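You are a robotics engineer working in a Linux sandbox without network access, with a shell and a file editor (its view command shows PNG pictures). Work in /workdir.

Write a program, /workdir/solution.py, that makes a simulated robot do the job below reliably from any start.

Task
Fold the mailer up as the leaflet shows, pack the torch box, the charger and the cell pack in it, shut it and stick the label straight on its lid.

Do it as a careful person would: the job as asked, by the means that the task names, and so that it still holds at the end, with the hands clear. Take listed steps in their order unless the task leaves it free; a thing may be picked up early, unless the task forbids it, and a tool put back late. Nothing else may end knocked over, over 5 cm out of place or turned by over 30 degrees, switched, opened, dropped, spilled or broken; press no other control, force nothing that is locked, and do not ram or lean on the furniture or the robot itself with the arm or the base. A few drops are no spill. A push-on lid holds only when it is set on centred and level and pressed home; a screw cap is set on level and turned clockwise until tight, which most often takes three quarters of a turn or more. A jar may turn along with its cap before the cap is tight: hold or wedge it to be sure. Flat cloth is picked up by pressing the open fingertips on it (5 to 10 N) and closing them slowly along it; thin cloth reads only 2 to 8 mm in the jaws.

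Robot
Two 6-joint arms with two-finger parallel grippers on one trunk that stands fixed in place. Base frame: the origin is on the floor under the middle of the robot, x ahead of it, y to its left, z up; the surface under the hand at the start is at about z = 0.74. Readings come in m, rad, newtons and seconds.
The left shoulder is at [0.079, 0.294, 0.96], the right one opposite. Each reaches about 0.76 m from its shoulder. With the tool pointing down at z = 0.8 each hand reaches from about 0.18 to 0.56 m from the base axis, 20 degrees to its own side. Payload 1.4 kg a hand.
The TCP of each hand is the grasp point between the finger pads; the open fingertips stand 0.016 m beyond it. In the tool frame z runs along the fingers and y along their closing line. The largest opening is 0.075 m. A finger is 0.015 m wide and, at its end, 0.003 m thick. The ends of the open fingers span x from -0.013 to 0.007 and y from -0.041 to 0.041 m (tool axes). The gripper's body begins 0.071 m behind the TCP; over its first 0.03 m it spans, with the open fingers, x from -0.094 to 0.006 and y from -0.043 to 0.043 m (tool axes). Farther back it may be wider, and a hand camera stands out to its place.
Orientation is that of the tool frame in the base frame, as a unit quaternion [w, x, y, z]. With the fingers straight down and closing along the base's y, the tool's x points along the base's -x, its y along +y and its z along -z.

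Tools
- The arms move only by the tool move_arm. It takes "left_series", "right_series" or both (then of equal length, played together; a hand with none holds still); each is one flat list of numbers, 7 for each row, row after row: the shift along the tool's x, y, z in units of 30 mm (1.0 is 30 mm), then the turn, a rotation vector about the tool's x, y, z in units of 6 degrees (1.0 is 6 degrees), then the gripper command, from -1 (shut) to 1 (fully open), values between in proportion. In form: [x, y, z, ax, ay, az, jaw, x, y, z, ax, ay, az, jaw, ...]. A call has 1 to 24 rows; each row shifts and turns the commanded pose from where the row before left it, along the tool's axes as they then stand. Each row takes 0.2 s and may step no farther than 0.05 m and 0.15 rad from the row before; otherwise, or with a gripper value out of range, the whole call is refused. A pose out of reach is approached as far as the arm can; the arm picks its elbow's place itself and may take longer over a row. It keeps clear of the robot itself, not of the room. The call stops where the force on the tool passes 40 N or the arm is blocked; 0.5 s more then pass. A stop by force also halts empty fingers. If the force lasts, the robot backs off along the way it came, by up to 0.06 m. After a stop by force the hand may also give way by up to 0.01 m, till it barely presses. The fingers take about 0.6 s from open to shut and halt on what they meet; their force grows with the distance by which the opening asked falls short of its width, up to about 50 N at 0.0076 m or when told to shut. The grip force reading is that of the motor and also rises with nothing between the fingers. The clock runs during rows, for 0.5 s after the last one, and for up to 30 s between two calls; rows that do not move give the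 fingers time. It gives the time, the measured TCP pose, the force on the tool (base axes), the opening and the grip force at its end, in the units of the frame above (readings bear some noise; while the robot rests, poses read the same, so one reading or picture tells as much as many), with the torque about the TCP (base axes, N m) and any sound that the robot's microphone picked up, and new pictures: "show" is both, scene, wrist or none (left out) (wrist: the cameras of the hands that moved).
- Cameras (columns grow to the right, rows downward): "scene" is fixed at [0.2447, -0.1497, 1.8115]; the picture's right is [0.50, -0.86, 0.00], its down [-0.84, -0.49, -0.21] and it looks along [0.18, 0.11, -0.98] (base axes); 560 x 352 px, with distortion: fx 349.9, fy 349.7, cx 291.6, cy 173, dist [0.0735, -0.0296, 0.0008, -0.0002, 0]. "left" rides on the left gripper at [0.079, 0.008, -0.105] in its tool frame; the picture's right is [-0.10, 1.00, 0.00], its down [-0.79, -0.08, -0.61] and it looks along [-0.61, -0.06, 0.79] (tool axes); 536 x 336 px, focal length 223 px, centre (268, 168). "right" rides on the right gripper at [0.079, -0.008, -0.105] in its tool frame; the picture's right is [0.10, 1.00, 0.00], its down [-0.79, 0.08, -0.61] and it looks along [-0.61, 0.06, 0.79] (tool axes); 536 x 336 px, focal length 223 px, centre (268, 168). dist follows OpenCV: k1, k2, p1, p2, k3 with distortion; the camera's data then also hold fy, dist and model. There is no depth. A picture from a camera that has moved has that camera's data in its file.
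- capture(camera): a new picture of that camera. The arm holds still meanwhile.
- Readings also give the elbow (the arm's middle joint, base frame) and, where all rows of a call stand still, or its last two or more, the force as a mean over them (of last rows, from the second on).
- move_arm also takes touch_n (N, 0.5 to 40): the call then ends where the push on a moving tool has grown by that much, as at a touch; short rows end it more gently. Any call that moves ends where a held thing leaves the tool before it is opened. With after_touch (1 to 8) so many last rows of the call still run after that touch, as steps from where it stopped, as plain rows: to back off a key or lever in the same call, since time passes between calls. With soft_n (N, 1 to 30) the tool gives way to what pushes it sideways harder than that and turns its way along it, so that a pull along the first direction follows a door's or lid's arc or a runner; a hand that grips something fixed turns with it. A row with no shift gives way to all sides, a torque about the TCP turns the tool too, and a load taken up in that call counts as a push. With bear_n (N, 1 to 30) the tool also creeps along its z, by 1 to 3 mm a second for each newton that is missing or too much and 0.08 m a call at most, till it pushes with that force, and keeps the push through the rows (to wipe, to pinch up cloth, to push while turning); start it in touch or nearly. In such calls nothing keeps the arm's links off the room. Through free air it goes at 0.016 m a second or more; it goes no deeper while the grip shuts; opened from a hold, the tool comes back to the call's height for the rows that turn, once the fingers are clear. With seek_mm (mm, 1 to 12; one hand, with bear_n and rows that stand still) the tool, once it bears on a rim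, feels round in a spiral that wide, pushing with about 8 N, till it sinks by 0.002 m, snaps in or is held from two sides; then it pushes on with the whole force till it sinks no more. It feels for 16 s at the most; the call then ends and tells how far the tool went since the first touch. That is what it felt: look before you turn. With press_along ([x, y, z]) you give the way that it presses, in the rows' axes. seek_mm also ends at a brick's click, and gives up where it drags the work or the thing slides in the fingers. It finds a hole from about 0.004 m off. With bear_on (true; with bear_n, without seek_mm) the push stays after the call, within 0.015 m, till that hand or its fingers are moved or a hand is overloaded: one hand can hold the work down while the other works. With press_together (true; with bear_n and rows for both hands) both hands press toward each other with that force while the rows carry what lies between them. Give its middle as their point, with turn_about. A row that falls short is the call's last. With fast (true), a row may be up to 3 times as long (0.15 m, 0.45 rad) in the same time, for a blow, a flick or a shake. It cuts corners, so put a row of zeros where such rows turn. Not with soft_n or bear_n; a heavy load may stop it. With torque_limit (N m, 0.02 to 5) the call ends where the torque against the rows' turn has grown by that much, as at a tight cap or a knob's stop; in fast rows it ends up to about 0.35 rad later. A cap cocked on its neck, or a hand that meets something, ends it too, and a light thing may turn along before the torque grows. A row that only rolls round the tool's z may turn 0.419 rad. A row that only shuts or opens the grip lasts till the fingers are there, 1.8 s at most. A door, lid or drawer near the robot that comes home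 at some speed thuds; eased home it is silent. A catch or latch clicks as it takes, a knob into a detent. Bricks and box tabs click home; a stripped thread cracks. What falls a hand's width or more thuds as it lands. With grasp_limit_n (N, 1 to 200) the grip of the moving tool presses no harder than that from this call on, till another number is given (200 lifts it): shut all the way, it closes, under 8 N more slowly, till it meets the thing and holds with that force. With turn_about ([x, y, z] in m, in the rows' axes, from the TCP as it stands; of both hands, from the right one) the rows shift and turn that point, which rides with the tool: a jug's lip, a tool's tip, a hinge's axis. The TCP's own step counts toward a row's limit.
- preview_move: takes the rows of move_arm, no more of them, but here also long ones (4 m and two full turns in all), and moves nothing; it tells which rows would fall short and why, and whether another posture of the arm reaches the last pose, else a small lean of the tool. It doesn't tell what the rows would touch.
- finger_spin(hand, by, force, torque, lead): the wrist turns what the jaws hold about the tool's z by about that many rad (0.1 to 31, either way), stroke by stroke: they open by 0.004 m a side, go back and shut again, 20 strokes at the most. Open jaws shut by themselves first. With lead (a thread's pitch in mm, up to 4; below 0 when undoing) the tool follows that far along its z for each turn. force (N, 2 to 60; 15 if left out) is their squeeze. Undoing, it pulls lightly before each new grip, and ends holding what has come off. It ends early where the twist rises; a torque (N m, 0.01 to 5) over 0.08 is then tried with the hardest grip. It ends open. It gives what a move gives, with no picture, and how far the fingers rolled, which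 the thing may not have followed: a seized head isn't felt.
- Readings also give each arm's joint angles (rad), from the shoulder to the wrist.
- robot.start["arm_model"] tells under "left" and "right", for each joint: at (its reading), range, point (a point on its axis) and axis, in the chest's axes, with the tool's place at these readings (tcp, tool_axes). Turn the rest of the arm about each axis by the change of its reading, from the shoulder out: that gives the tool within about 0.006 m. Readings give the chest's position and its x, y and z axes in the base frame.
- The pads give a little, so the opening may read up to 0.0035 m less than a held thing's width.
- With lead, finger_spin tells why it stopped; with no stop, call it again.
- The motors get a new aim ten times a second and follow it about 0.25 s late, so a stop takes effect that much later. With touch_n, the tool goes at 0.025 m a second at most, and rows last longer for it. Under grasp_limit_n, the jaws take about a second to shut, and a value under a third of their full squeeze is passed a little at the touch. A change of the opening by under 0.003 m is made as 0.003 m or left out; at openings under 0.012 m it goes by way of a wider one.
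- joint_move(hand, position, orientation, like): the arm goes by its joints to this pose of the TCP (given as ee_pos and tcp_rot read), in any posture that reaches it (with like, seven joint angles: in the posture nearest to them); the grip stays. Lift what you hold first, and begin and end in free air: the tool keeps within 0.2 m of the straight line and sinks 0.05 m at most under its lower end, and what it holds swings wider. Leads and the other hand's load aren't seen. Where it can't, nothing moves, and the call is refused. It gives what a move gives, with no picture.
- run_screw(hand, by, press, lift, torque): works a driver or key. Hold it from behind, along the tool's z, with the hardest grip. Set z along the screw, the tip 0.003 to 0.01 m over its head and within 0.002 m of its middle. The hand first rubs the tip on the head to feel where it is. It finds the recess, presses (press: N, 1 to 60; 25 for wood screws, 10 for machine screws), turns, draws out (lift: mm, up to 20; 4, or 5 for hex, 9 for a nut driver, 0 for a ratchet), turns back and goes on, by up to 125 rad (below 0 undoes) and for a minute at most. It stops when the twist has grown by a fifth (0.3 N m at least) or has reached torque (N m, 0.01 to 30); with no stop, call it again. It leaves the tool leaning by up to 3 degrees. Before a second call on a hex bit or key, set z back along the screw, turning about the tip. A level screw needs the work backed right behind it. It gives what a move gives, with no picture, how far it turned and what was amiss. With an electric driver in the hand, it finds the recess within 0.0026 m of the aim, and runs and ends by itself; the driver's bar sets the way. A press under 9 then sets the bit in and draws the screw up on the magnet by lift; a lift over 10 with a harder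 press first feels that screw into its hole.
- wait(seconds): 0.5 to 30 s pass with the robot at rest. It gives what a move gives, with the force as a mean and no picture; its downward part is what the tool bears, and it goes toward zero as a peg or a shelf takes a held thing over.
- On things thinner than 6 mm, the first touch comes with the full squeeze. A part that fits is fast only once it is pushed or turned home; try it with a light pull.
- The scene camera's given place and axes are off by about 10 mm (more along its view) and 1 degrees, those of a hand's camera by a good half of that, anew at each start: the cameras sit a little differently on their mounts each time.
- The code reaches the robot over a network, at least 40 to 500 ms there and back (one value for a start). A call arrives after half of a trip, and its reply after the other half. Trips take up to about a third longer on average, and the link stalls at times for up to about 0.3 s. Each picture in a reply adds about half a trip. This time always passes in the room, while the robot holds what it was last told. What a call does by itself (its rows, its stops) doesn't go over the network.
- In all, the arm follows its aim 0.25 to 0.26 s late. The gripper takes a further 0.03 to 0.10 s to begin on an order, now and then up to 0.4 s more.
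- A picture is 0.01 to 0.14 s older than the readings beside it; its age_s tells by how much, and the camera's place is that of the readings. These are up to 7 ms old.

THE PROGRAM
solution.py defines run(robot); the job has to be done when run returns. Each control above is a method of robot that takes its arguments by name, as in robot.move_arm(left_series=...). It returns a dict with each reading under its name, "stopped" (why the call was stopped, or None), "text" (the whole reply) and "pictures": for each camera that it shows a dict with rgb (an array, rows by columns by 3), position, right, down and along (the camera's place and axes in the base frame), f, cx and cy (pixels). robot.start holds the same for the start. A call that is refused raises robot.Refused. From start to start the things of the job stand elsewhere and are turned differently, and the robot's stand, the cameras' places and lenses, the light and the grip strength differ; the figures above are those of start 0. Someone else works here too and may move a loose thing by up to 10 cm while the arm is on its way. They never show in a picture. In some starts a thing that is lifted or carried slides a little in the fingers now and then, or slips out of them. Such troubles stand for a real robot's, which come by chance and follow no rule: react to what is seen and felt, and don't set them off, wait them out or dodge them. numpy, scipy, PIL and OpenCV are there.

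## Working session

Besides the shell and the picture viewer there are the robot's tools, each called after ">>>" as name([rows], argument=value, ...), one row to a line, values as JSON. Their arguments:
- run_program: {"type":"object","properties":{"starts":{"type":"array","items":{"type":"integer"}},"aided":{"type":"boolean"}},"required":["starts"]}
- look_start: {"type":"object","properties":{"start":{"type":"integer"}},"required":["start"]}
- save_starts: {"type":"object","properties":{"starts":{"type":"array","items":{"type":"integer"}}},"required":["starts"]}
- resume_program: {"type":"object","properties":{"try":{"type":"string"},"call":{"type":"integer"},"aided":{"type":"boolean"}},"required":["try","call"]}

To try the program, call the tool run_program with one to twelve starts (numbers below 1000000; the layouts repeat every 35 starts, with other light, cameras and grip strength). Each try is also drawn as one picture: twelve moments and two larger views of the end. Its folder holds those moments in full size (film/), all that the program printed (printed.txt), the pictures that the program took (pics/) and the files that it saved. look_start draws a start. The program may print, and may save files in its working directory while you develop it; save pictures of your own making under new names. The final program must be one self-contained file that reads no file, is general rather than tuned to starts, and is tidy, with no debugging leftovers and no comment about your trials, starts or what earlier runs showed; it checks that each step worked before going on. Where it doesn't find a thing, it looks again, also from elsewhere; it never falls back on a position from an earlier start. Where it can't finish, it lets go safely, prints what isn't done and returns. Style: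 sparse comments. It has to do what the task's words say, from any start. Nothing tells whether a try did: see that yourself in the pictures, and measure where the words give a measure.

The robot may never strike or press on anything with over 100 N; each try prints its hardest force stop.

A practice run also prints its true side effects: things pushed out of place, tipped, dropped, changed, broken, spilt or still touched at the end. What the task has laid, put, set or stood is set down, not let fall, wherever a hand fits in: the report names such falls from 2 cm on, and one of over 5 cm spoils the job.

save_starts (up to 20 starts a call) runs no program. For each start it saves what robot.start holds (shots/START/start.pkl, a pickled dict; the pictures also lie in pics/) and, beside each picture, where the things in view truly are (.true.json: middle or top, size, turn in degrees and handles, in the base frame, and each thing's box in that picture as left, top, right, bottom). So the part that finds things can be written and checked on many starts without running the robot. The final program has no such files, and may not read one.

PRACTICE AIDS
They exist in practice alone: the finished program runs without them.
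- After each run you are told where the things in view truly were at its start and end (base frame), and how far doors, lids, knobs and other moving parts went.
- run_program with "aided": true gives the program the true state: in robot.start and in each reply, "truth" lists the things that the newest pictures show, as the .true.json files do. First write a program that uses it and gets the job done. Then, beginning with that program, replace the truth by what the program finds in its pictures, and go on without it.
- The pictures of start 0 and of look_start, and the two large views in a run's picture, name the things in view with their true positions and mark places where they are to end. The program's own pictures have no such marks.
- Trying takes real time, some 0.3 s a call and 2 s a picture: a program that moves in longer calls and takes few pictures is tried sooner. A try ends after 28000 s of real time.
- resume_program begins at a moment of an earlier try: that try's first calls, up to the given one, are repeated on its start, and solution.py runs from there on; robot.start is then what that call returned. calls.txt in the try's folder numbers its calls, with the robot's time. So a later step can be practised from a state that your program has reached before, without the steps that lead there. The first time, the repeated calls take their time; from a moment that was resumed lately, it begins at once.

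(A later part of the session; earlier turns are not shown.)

```bash
cd /workdir && cat job2.py devh.py m6.py
```

```text
    def fetch(self):
        """Brings the open box back to where it is packed and shut."""
        self.until('take hold of the box', lambda: self.holder == L, lambda: self.hold_front(L))
        self.carry('packing')
        self.let_go(L, 0.034)
        for hand in HANDS:
            self.stand_off(hand)
        self.look()

    def astray(self):
        return spread(self.M, self.sites['packing']) > 0.045

    def pack(self, name, u, shove=0):
        """Sets an item on the mailer's floor at u, after sliding it there by `shove` to make room (mm)."""
        if self.astray():
            self.fetch()
        margin, hand, G = self.best_grasp(name, [self.find(name)], grasps((35, 30, 40)))
        if margin < 0.002:
            self.park(name, card_balls(self.M, self.angle) + [0, 0, 0, 0.03])
            _, hand, G = self.best_grasp(name, [self.things[name]], grasps((35, 30, 40)))
        held = self.pick(hand, name, G)
        if held is None:
            return
        place = lambda u: self.M @ flat(u / 1000, 0.005, np.pi * (G[1, 0] > 0), 0.003)
        try:
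            self.lift(hand)
            self.approach(**{hand: lambda: (raised(place(u + shove) @ held, 0.08), 0)})
            self.settle(hand, raised(place(u + shove) @ held, 0.08))
            self.go(hand, raised(self.cmd[hand], -0.068), step=0.015)
            if shove:
                self.go(hand, frame(-self.M[:3, 0] * shove / 1000) @ self.cmd[hand], step=0.008)
            self.go(hand, raised(self.cmd[hand], -0.015), step=0.005, rest=1)
            self.say('put', hand)  #d
            self.release(hand, name, place(u), 0.085)
            self.record('packed', CAMERAS, name=name)  #d
            self.say('at', self.true_place(name))  #d
            self.packed.append(name)
        except Slipped:
            self.lose(hand, name)
        self.stand_off(hand)

    def riding(self, panel, G, **angles):
        """The pose G, given for the upright lid, carried along with `panel`."""
        return self.M @ fold({**self.angle, **angles})[panel] @ inv(fold({'B': 90})[panel]) @ inv(self.M) @ G

    def bend_wings(self):
        """Gives both wings a first bend, by their top edges."""
        def pose(hand, wing=0, rise=0):
            name = 'w' + hand[0].upper()
            return self.riding(name, self.at(hand, -124, 61.5, 146, (0, 30, 0)), **{name: max(wing, self.angle[name])}) @ frame(-EZ * rise)

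        def both(*way, jaw=0):
            return {h: [(pose(h, *w), jaw) for w in way] for h in HANDS}
        self.approach(left=lambda: (pose(L, 0, 0.06), 0.05), right=lambda: (pose(R, 0, 0.06), 0.05),
                      **{name: (self.angle[name], 6) for name in ('lid', 'wL', 'wR')})
        self.move(**both((), jaw=0.05), step=0.02)
        self.move(**both(()), rest=6, grasp_limit_n=25)
        self.say('grip', L, R)  #d
        if not all(self.holds(h, 0.003, 0.002) for h in HANDS):
            self.move(**both((), (), (), (0, 0.06), jaw=0.05), step=0.02)
            return
        self.move(**both(*[(w,) for w in (30, 50, 70, 85, 102, 80, 55)]), step=0.012)
        self.say('bent', L, R)  #d
        self.move(**both((55,), (54,), (53,), (52, 0.06), jaw=0.025), step=0.02)
        self.look(shift=10, lid=(2, 6), wL=(50, 10), wR=(50, 10))
        self.say('wings')  #d

    def pinch_wings(self):
        """Sweeps both wings in from the sides and pinches them against the lid, so that they stay square to it."""
        def pose(hand, wing, r, behind, force=0, jaw=None):
            jaw = r * np.sin(rad(wing)) + behind + 3 if jaw is None else jaw
            p = self.on_panel('lid', -87 - r * np.cos(rad(wing)), 192, -behind)
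            return self.at(hand, *p, (0, 78, self.angle['B'] + self.angle['lid'] - 90), max(jaw, 6) / 2, (force, 0, 0)), jaw / 1000

        def both(*way):
            return {h: [pose(h, *w) for w in way] for h in HANDS}
        self.approach(left=lambda: pose(L, 12, 75, 10), right=lambda: pose(R, 12, 75, 10), lid=(self.angle['lid'], 5))
        for way in ([(25, 38, 10), (50, 36, 10, 1), (70, 38, 9, 4)], [(90, 42, 8, 6), (115, 44, 5, 6)], [(135, 44, 2, 4)]):
            self.insist(**both(*way), step=0.008)
            self.say(way[-1][0], L, R)  #d
        self.insist(**both((150, 40, 0, 2), (165, 37, 0, 1), (175, 36, 0, 0, 0)), step=0.002, rest=4, grasp_limit_n=30)
        self.say('pinched', L, R)  #d
        self.insist(**both((160, 38, 2), (135, 44, 6), (100, 42, 9), (70, 45, 10), (35, 80, 12)), step=0.008)
        self.look(shift=10, lid=(self.angle['lid'], 6), wL=(88, 8), wR=(88, 8))
        self.say('wings')  #d

    def backstop(self, v=68, z=35):
        return self.at(R, -45, v, z, (90, 4, -38))

    def back_up(self):
        """Sets a finger behind the back wall."""
        if not self.backed:
            self.approach(right=lambda: (self.backstop(105, 70), 0))
            self.go(R, [self.backstop(85), self.backstop()], step=0.015)
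            self.backed = True

    def back_off(self):
        if self.backed:
            self.go(R, [self.backstop(90, 40), self.backstop(105, 90)], step=0.02)
            self.backed = False

    def bend_tuck(self):
        """Gives the tuck flap a first bend."""
        def grasp(tuck=0, rise=0):
            return self.riding('tuck', self.at(L, 10, 61.5, 214, (0, 42, 0)), tuck=max(tuck, self.angle['tuck'])) @ frame(-EZ * rise)
        self.back_up()
        self.travel(L, grasp(0, 0.07), 0.06)
        self.go(L, grasp(), step=0.02)
        self.go(L, (grasp(), 0), rest=6, grasp_limit_n=25)
        self.say('grip', L)  #d
        turns = [grasp(a) for a in (20, 40, 55, 70, 78, 86) if self.reach(L, grasp(a)) > 0.004]
        self.go(L, turns + [grasp(55), grasp(40)], step=0.012)
        self.say('turned', len(turns), L)  #d
        self.go(L, [(grasp(40), 0.03)] * 2 + [grasp(38, 0.055)], step=0.02)
        self.look(lid=(self.angle['lid'] + 2, 6), tuck=(36, 10))
        self.say('tuck')  #d

    def astride(self, lid, depth, jaw, behind=0, tilt=0, force=0, along=0):
        """The left hand over the lid's edge; its rear finger lies `depth` mm down the lid."""
        p = self.on_panel('lid', 5, 244 - depth, -behind, B=90, lid=lid)
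        return self.at(L, *p, (0, 57, lid - tilt), max(jaw, 6) / 2, (0, along * 0.3, -force - along)), jaw / 1000

    def vee(self, lid, force):
        return self.astride(lid, 46, 42, 0, 23, force)

    def take_lid(self, lid):
        """The front finger folds the tuck flap over, until flap and lid lie between the fingers."""
        def crease(lid, tuck, force, behind, r=40, tilt=22):
            jaw = (r * np.sin(rad(tuck)) + behind + 3) / np.cos(rad(tilt))
            return self.astride(lid, jaw * np.sin(rad(tilt)) - r * np.cos(rad(tuck)), jaw, behind, tilt, along=force)
        self.back_up()
        tuck = self.angle['tuck']
        first, jaw = crease(self.angle['B'] + self.angle['lid'] - 90, max(tuck - 25, 5), 0, 18)
        self.travel(L, raised(first, 0.06), jaw)
        self.go(L, [first, crease(lid - 4, tuck - 4, 0, 15)], step=0.015)
        for way in ([(45, 2.5, 13), (60, 4, 12)], [(75, 4.5, 10), (90, 4.5, 8)], [(105, 4.5, 6, 42), (118, 4, 4, 44)]):
            if way[-1][0] > tuck + 5:
                self.go(L, [crease(lid, *a) for a in way if a[0] > tuck + 5], step=0.006)
                self.say(way[-1][0], L)  #d
        self.insist(left=self.vee(lid, 2), step=0.003, rest=2)
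        self.say('vee', L)  #d

    def leave_vee(self, lid):
        self.insist(left=[self.vee(lid, 0), self.astride(lid - 6, 30, 70, 10, 22), self.astride(lid - 10, -70, 70, 15, 22)], step=0.015)
        self.look(shift=10, lid=(lid - 12, 8), tuck=(68, 15), **{w: (self.angle[w], 6) for w in ('wL', 'wR')})
        self.say('left')  #d

    def crease_tuck(self):
        """Creases the tuck flap while the half-folded wings prop the lid on the side walls."""
        self.take_lid(25)
        self.leave_vee(25)

    def shut_lid(self):
        """Holds lid and tuck flap between the fingers, and brings them down into the box."""
        self.take_lid(14)
        self.look(lid=(14, 6), tuck=(130, 15))
        if self.angle['tuck'] < 110:
            return self.leave_vee(14)
        for way in ([(20, 3), (28, 4), (40, 4)], [(54, 4), (68, 5)]):
            self.insist(left=[self.vee(*a) for a in way], step=0.01)
            self.say('lowered', way[-1][0], L)  #d
        for jaw, tilt in ((49, 38), (53, 50), (60, 60), (72, 66)):
            self.insist(left=self.astride(71, 48, jaw, 0, tilt, 6), step=0.006)
        self.say('tilted', L)  #d
        self.press_lid()

    def press_lid(self, force=16):
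        self.go(L, [self.astride(90, 48, 72, 0, 85, f) for f in (6, force)], step=0.008, rest=3)
        self.say('pressed', L)  #d
        self.go(L, [self.astride(90, 48, 72, 10, 85), self.astride(90, 48, 72, 70, 85)], step=0.015)
        self.look(lid=(88, 8), tuck=(92, 3), wL=(90, 2), wR=(90, 2))
        self.say('shut')  #d

    def lid_step(self):
        wings, tuck = min(self.angle['wL'], self.angle['wR']), self.angle['tuck']
        if self.angle['lid'] > 60:
            self.travel(L, *self.astride(self.angle['lid'], 48, 72, 30, self.angle['lid'] - 5))
            self.press_lid(22)
        elif self.astray():
            self.back_off()
            self.fetch()
        elif wings < 35 and tuck < 20:
            self.bend_wings()
        elif tuck < 22:
            self.bend_tuck()
        elif tuck < 56:
            self.crease_tuck()
        elif wings < 80:
            self.back_off()
            self.pinch_wings()
        else:
            self.shut_lid()

    def label_grip(self, P, style, bend, pitch, jaw=0, back=0):
        """The pose whose lower finger lies under a near corner of a label at P, turned up by `bend`."""
        corner, lean = style
        b, p, turn = rad(bend), rad(pitch), ori(90 - 90 * corner, lean, corner * (90 - pitch))
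        tip = vec(30 * corner, -16 - 31.7 * np.cos(b), 31.7 * np.sin(b)) + (13 - back) * vec(0, np.cos(p), -np.sin(p))
        return P @ frame((tip + jaw / 2 * vec(0, np.sin(p), np.cos(p))) / 1000 - turn @ TIP, turn), jaw / 1000

    def label_place(self, style):
        return self.M @ frame([0.015 if style[0] < 0 else 0, 0.002, 0.0645])

    def laying(self, style, slope, rise=0, back=0):
        """The held label slopes down to its far edge, which lies on the lid."""
        P = self.label_place(style)
        tilt = about(apply(P, [0, 0.0475, 0]), -P[:3, 0] * rad(slope))
        return raised(tilt @ self.label_grip(P, style, 22 - slope, 22 - slope, 0, back)[0], rise / 1000)

    def take_label(self):
        """Takes the label's free edge between the fingers and peels it up off the feeder."""
        label = lambda: self.things['feeder'] @ frame([0, -LABEL_OFFSET, 0.075])

        def ease(style, pitch, top):
            way = [(-14, pitch, 45, 70), (-14, pitch, 45), (pitch, pitch, 0), (top, top, 0), (top, top, 0, 50)]
            poses = [self.label_grip(label(), style, *a)[0] for a in way] + [self.laying(style, *a) for a in ((22, 40), (2, 6, 30))]
            return min(0.03, *(self.reach(R, T) for T in poses)) - 1e-4 * (abs(style[1] - 10) + abs(pitch - 35) + 4 * (88 - top) + 10 * style[0])
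        self.find('feeder')
        styles = [(corner, lean) for corner in (-1, 1) for lean in range(-10, 35, 10)]
        style, pitch, top = max(((s, p, t) for s in styles for p in (25, 35, 45, 55, 65, 72) for t in (88, 80, 72)), key=lambda o: ease(*o))
        self.say('label', style, pitch, top, ease(style, pitch, top))  #d
        at = lambda *a: self.label_grip(label(), style, *a)
        jaw = min(18 + 13 * np.tan(rad(pitch)) + 12 / np.cos(rad(pitch)), 75)
        self.until('get at the label', lambda: self.hover(R, 'feeder', at(-14, pitch, jaw)[0], jaw / 1000), lambda: None)
        self.go(R, at(-14, pitch, jaw, 30), step=0.015)
        self.settle(R, at(-14, pitch, jaw, 30)[0])
        off = self.cmd[R] @ inv(at(-14, pitch, jaw, 30)[0])
        shifted = lambda *way: [(off @ T, w) for T, w in (at(*a) for a in way)]
        self.go(R, shifted((-14, pitch, jaw)), step=0.01, rest=1)
        self.say('under', apply(inv(label()) @ self.pose(R), TIP) * 1000, apply(inv(label()) @ at(-14, pitch, jaw)[0], TIP) * 1000, self.label_state())  #d
        self.go(R, shifted(*[(b, pitch, jaw) for b in np.linspace(0, pitch, 4)]), step=0.005, rest=1)
        self.go(R, shifted(*[(pitch, pitch, w) for w in np.linspace(jaw, 0, 7)]), step=0.005, rest=3, grasp_limit_n=40)
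        self.record('label', CAMERAS)  #d
        self.say('gripped', self.width(R), self.label_state())  #d
        for p, force in [(p, f) for p in (60, 72, 80, 88) for f in (3, 6) if pitch <= p <= top]:
            way = label()[:3, :3] @ vec(0, -np.cos(rad(p)), np.sin(rad(p)))
            self.go(R, forcing(R, off @ at(p, p)[0], way * force, TIP), step=0.008, rest=2)
            gone = (apply(self.pose(R), TIP) - apply(at(p, p)[0], TIP)) @ way
            self.say('peel', p, force, gone, self.robot.truth.get('label', {}).get('tilt'))  #d
            if gone > 0.01:
                break
        self.go(R, raised(self.pose(R), 0.07), step=0.008)
        self.record('label', CAMERAS)  #d
        self.say(self.label_state())  #d
        return style

    def lay_label(self, style):
        """Lays the label on from its far edge, pins it with the other hand, lets go and presses it down all over."""
        def press(u, v, z, force=0):
            u, v, _ = apply(inv(self.M) @ self.label_place(style), [u / 1000, v / 1000, 0]) * 1000
            return self.at(L, u, v, z, (90, 5, -28), 0, (0, 0, -force))
        sheet = vec(*[[u, v, 0, 0.008] for u in (-0.045, 0, 0.045) for v in (-0.045, 0, 0.045)])
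        self.load[R] = placed(inv(self.label_grip(np.eye(4), style, 0, 0)[0]), sheet)
        self.approach(left=lambda: (self.at(L, -120, -40, 200, (0, 30, 0)), 0), right=lambda: (self.laying(style, 22, 40), 0))
        self.settle(R, self.laying(style, 22, 40))
        off = self.cmd[R] @ inv(self.laying(style, 22, 40))
        self.go(R, off @ self.laying(style, 22, 15), step=0.01)
        self.record('label', CAMERAS)  #d
        self.say(self.label_state())  #d
        self.go(R, [off @ self.laying(style, a) for a in (22, 15, 8, 2)], step=0.004, rest=2)
        self.say(self.label_state())  #d
        self.load[R] = NOTHING
        self.travel(L, press(-25, 28, 100))
        self.go(L, [press(-25, 28, 75), press(-25, 28, 64), press(-25, 28, 64, 10)], step=0.008, rest=2)
        self.go(R, (off @ self.laying(style, 2, 6), 0.014), rest=3)
        self.go(R, [off @ self.laying(style, 2, *a) for a in ((3, 28), (45, 30))], step=0.006)
        self.go(L, [press(-25, 28, 64), press(-25, 28, 80)], step=0.01)
        self.stand_off(R)
        self.say(self.label_state())  #d
        for u, v in ((0, 32), (32, 32), (32, 0), (0, 0), (-32, 0), (-32, -32), (0, -32), (32, -32)):
            self.go(L, [press(u, v, 80), press(u, v, 64), press(u, v, 64, 10), press(u, v, 64, 10), press(u, v, 64), press(u, v, 80)], step=0.012)
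        self.stand_off(L)
        self.record('label', CAMERAS)  #d
        self.say(self.label_state())  #d

    def finish(self):
        self.fetch()
        self.packed, self.backed = [], False
        for name, u, shove in (('torch box', -36, 0), ('charger', -10, 25), ('cell pack', 37, 0)):
            self.until('pack the ' + name, lambda: name in self.packed, lambda: self.pack(name, u, shove), 5)
        self.mark('packed')  #d
        self.until('shut the lid', lambda: self.angle['lid'] > 84, self.lid_step, 12)
        self.back_off()
        self.stand_off(L)
        self.mark('shut')  #d
        self.lay_label(self.take_label())
        self.mark('label')  #d


import pickle, time as _time, base64, zlib, traceback
np.set_printoptions(precision=4, suppress=True, linewidth=170)
SHORT={'left inner wall':'Li','left wall top':'Lt','left outer wall':'Lo','right inner wall':'Ri','right wall top':'Rt','right outer wall':'Ro','front wall':'F','back wall':'B','lid':'lid','tuck flap':'tuck','left front ear':'eLF','right front ear':'eRF','left back ear':'eLB','right back ear':'eRB','left lid wing':'wL','right lid wing':'wR'}
RESUME = None
LOG = open('log.txt', 'w', buffering=1)
REC = open('looks.pkl', 'wb')
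class Spy:
    def __init__(s, robot):
        s.r, s.n, s.Refused, s.start, s.truth, s.known, s.time = robot, 0, robot.Refused, robot.start, {}, {}, 0
        s.keep(robot.start)
    def keep(s, r):
        if 'truth' in r:
            s.truth = {t['name']: t for t in (r['truth']['things'] if isinstance(r['truth'], dict) else r['truth'])}
            s.known.update(s.truth)
        s.time = r.get('time', s.time)
        t = [l for l in r['text'].split('\n') if any(k in l for k in ('stopped', 'reach', 'sound', 'heard', 'short by'))]
        if t: print('   ! #%d' % s.n, ' / '.join(t).replace('out of reach, approached as far as the arm can', '')[:200], file=LOG)
        return r
    def __getattr__(s, name):
        def call(**k):
            s.n += 1
            return s.keep(getattr(s.r, name)(**k))
        return call
def true_state(j, known=False):
    t = j.robot.known if known else j.robot.truth
    m = t.get('mailer')
    angle = {v: t['mailer ' + k]['now'] for k, v in SHORT.items() if 'mailer ' + k in t}
    if not m: return None, angle
    angle['floor'] = m['tilt']
    return flat(*m['centre'][:2], rad(m['yaw'])) @ frame(-EY * 0.0615 * (1 - np.cos(rad(m['tilt'])))), angle
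def true_thing(j, name):
    t = j.robot.known.get('label' if name == 'feeder' else name)
    return t and flat(*t['centre'][:2], rad(t['yaw'])) @ frame(EY * 0.0235 * (name == 'feeder'))
def fmt(a):
    if isinstance(a, (float, np.floating)): return '%.4g' % a
    if isinstance(a, np.ndarray) and a.shape == (4, 4): return '(%.0f %.0f %.0f)' % (*a[:2, 3] * 1000, deg(heading(a)))
    if isinstance(a, np.ndarray): return '[' + ' '.join('%.3g' % v for v in a.ravel()) + ']'
    return str(a)
def say(j, *a, quiet=False):
    if quiet: return print(*map(fmt, a[1:]), end='; ', file=LOG)
    out = []
    for h in HANDS:
        if h in [x for x in a if isinstance(x, str)] and j.M is not None:
            out.append('tip %.0f %.0f %.0f' % tuple(apply(inv(j.M) @ j.pose(h), TIP) * 1000) + ' F %.0f %.0f %.0f' % tuple(j.M[:3, :3].T @ j.force(h)) + ' w%.1f' % (j.width(h) * 1000))
    M, angle = true_state(j)
    s = ' '.join('%s=%.0f' % kv for kv in angle.items() if abs(kv[1]) > 1.5)
    if s == getattr(say, 'last', None): s = '='
    else: say.last = s
    print('#%d' % j.robot.n, *[fmt(x)[:1] if isinstance(x, str) and x in HANDS else fmt(x) for x in a], *out, '|', s, fmt(M) if M is not None else '', file=LOG)
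Rig.say = say
def record(j, kind, cameras, **more):
    shots = []
    for c in cameras:
        p = j.picture(c); got = []
        keep = Shot.__init__
        Shot.__init__ = lambda self, picture, *a: got.extend(a)
        j.shot(c); Shot.__init__ = keep
        shots.append((c, {**p, 'rgb': cv2.imencode('.png', np.asarray(p['rgb']))[1]}, *got))
    pickle.dump(dict(kind=kind, call=j.robot.n, shots=shots, truth=dict(j.robot.truth), known=dict(j.robot.known), M=j.M, angle=dict(j.angle), things=dict(j.things), poses={h: j.pose(h) for h in HANDS}, **more), REC); REC.flush()
Rig.record = record
def checkpoint(j, name):
    state = {k: v for k, v in vars(j).items() if k not in ('robot', 'last', 'pictures')}
    pickle.dump((name, j.robot.n, state, j.robot.known), open('ck_%s.pkl' % name, 'wb'))
    print('== %s #%d t=%.0f real=%.0f cpu=%.0f' % (name, j.robot.n, j.robot.time, _time.time() - T0, _time.process_time()), file=LOG)
T0 = _time.time()

TRUE_LOOK = True
CALIBS = {}
def start_key(j): return tuple(np.round(np.r_[j.robot.start['pictures']['scene']['position'], j.robot.start['left_ee_pos'][:2]], 2).tolist())
def recall(j):
    j.key, j.gauge = start_key(j), None
    if j.key in CALIBS:
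        j.flaws, j.tweak = CALIBS[j.key]; j.cmd = {h: j.pose(h) for h in HANDS}; j.find_blank()
        return True
def gauge(j):
    if getattr(j, 'gauge', None) is None:
        M = true_state(j, True)[0]
        j.gauge = np.eye(4) if M is None else j.M @ inv(M)
        pickle.dump((j.key, (j.flaws, j.tweak)), open('calib.pkl', 'wb'))
    return j.gauge
def off(j, name, P):
    Q = true_thing(j, name)
    if Q is None: return ''
    D = inv(gauge(j) @ Q) @ P
    return 'off %.0f %.0f %.0f' % (*D[:2, 3] * 1000, (deg(heading(D)) + 90) % 180 - 90)
def true_place(j, name):
    M, P = true_state(j, True)[0], true_thing(j, name)
    return '' if M is None or P is None else fmt(inv(M) @ P) + ' z%.0f' % (j.robot.known[name]['centre'][2] * 1000 - 740)
def judge(j, fit):
    M, angle = true_state(j)
    text = 'q%.2f/%d' % (fit.quality, fit.found)
    if M is not None:
        D = inv(gauge(j) @ M) @ j.M
        text += ' dM %.0f %.0f %.1f' % (*D[:2, 3] * 1000, deg(heading(D)))
    text += ''.join(' %s%+.0f' % (k, j.angle[k] - v) for k, v in angle.items() if abs(j.angle[k] - v) > 4)
    print('   look #%d' % j.robot.n, text, file=LOG)
    if TRUE_LOOK:
        fixed = [k for k, v in angle.items() if abs(j.angle[k] - v) > 10]
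        if M is not None and (spread(gauge(j) @ M, j.M) > 0.007 or fit.quality < 0.6): j.M, fit.quality = gauge(j) @ M, 1; fixed.append('M')
        j.angle.update({k: angle[k] for k in fixed if k in angle})
        if fixed: print('   OVERRIDE', *fixed, file=LOG)
STOP_AT = None
class Done(Exception): pass
def mark(j, name):
    j.say(name); checkpoint(j, name)
    if name == STOP_AT: raise Done(name)
for _f in (recall, off, true_place, judge, mark): setattr(Rig, _f.__name__, _f)
def guarded(work):
    try: work()
    except Done: pass
    except Exception as e:
        print(traceback.format_exc(limit=-3), file=LOG); print('ENDED', repr(e))
def resumed(robot):
    name, n, state, known = pickle.loads(zlib.decompress(base64.b64decode(RESUME)))
    j = Job.__new__(Job); vars(j).update(state); j.robot = Spy(robot); j.robot.n = n; j.robot.known = {**known, **j.robot.known}; j.note(robot.start)
    return j
def label_state(j):
    t, M = j.robot.known.get('label', {}), true_state(j, True)[0]
    if not t: return ''
    c = apply(gauge(j), t['centre'])
    return 'label in tool %s on box %s tilt %s z %s feeder %s' % (fmt(apply(inv(j.pose('right')), c) * 1000), fmt(inv(M) @ flat(*t['centre'][:2], rad(t['yaw']))), t['tilt'], t['foot_top_z'], j.robot.known.get('label feeder', {}).get('centre'))
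Rig.label_state = label_state
def hinge_z(j):
    t = j.robot.truth.get('mailer back wall'); m = j.robot.truth.get('mailer')
    P = inv(j.M) @ j.pose('right')
    return 'lean %.0f' % deg(np.arctan2(P[1, 2], -P[2, 2])) + (' floorz %.0f' % (m['foot_top_z'][1] * 1000 - 743) if m else '')
Rig.hinge_z = hinge_z
Rig.variant = (6, 3, 40)

def run(robot):
    j = Job(Spy(robot))
    j.variant = [(5, 0, 40), (7, 3, 40), (7, 9, 40), (7, 3, 200)][{(0.25, -0.22, 1.83, 0.29, 0.16): 0, (0.12, -0.23, 1.82, 0.25, 0.11): 0, (0.27, -0.11, 1.76, 0.31, 0.25): 1, (0.11, -0.08, 1.77, 0.32, 0.24): 3, (0.36, 0.25, 1.81, 0.3, 0.14): 2, (0.14, -0.08, 2.12, 0.28, 0.18): 2, (0.31, -0.11, 1.84, 0.32, 0.11): 3, (0.3, 0.06, 1.77, 0.27, 0.04): 1, (0.25, -0.05, 1.86, 0.36, 0.23): 1}.get(start_key(j), int(start_key(j)[0] * 100) % 4)]
    def work():
        j.survey(); j.mark('survey'); j.plan(); j.mark('parked'); j.erect(); j.finish()
    guarded(work)
```

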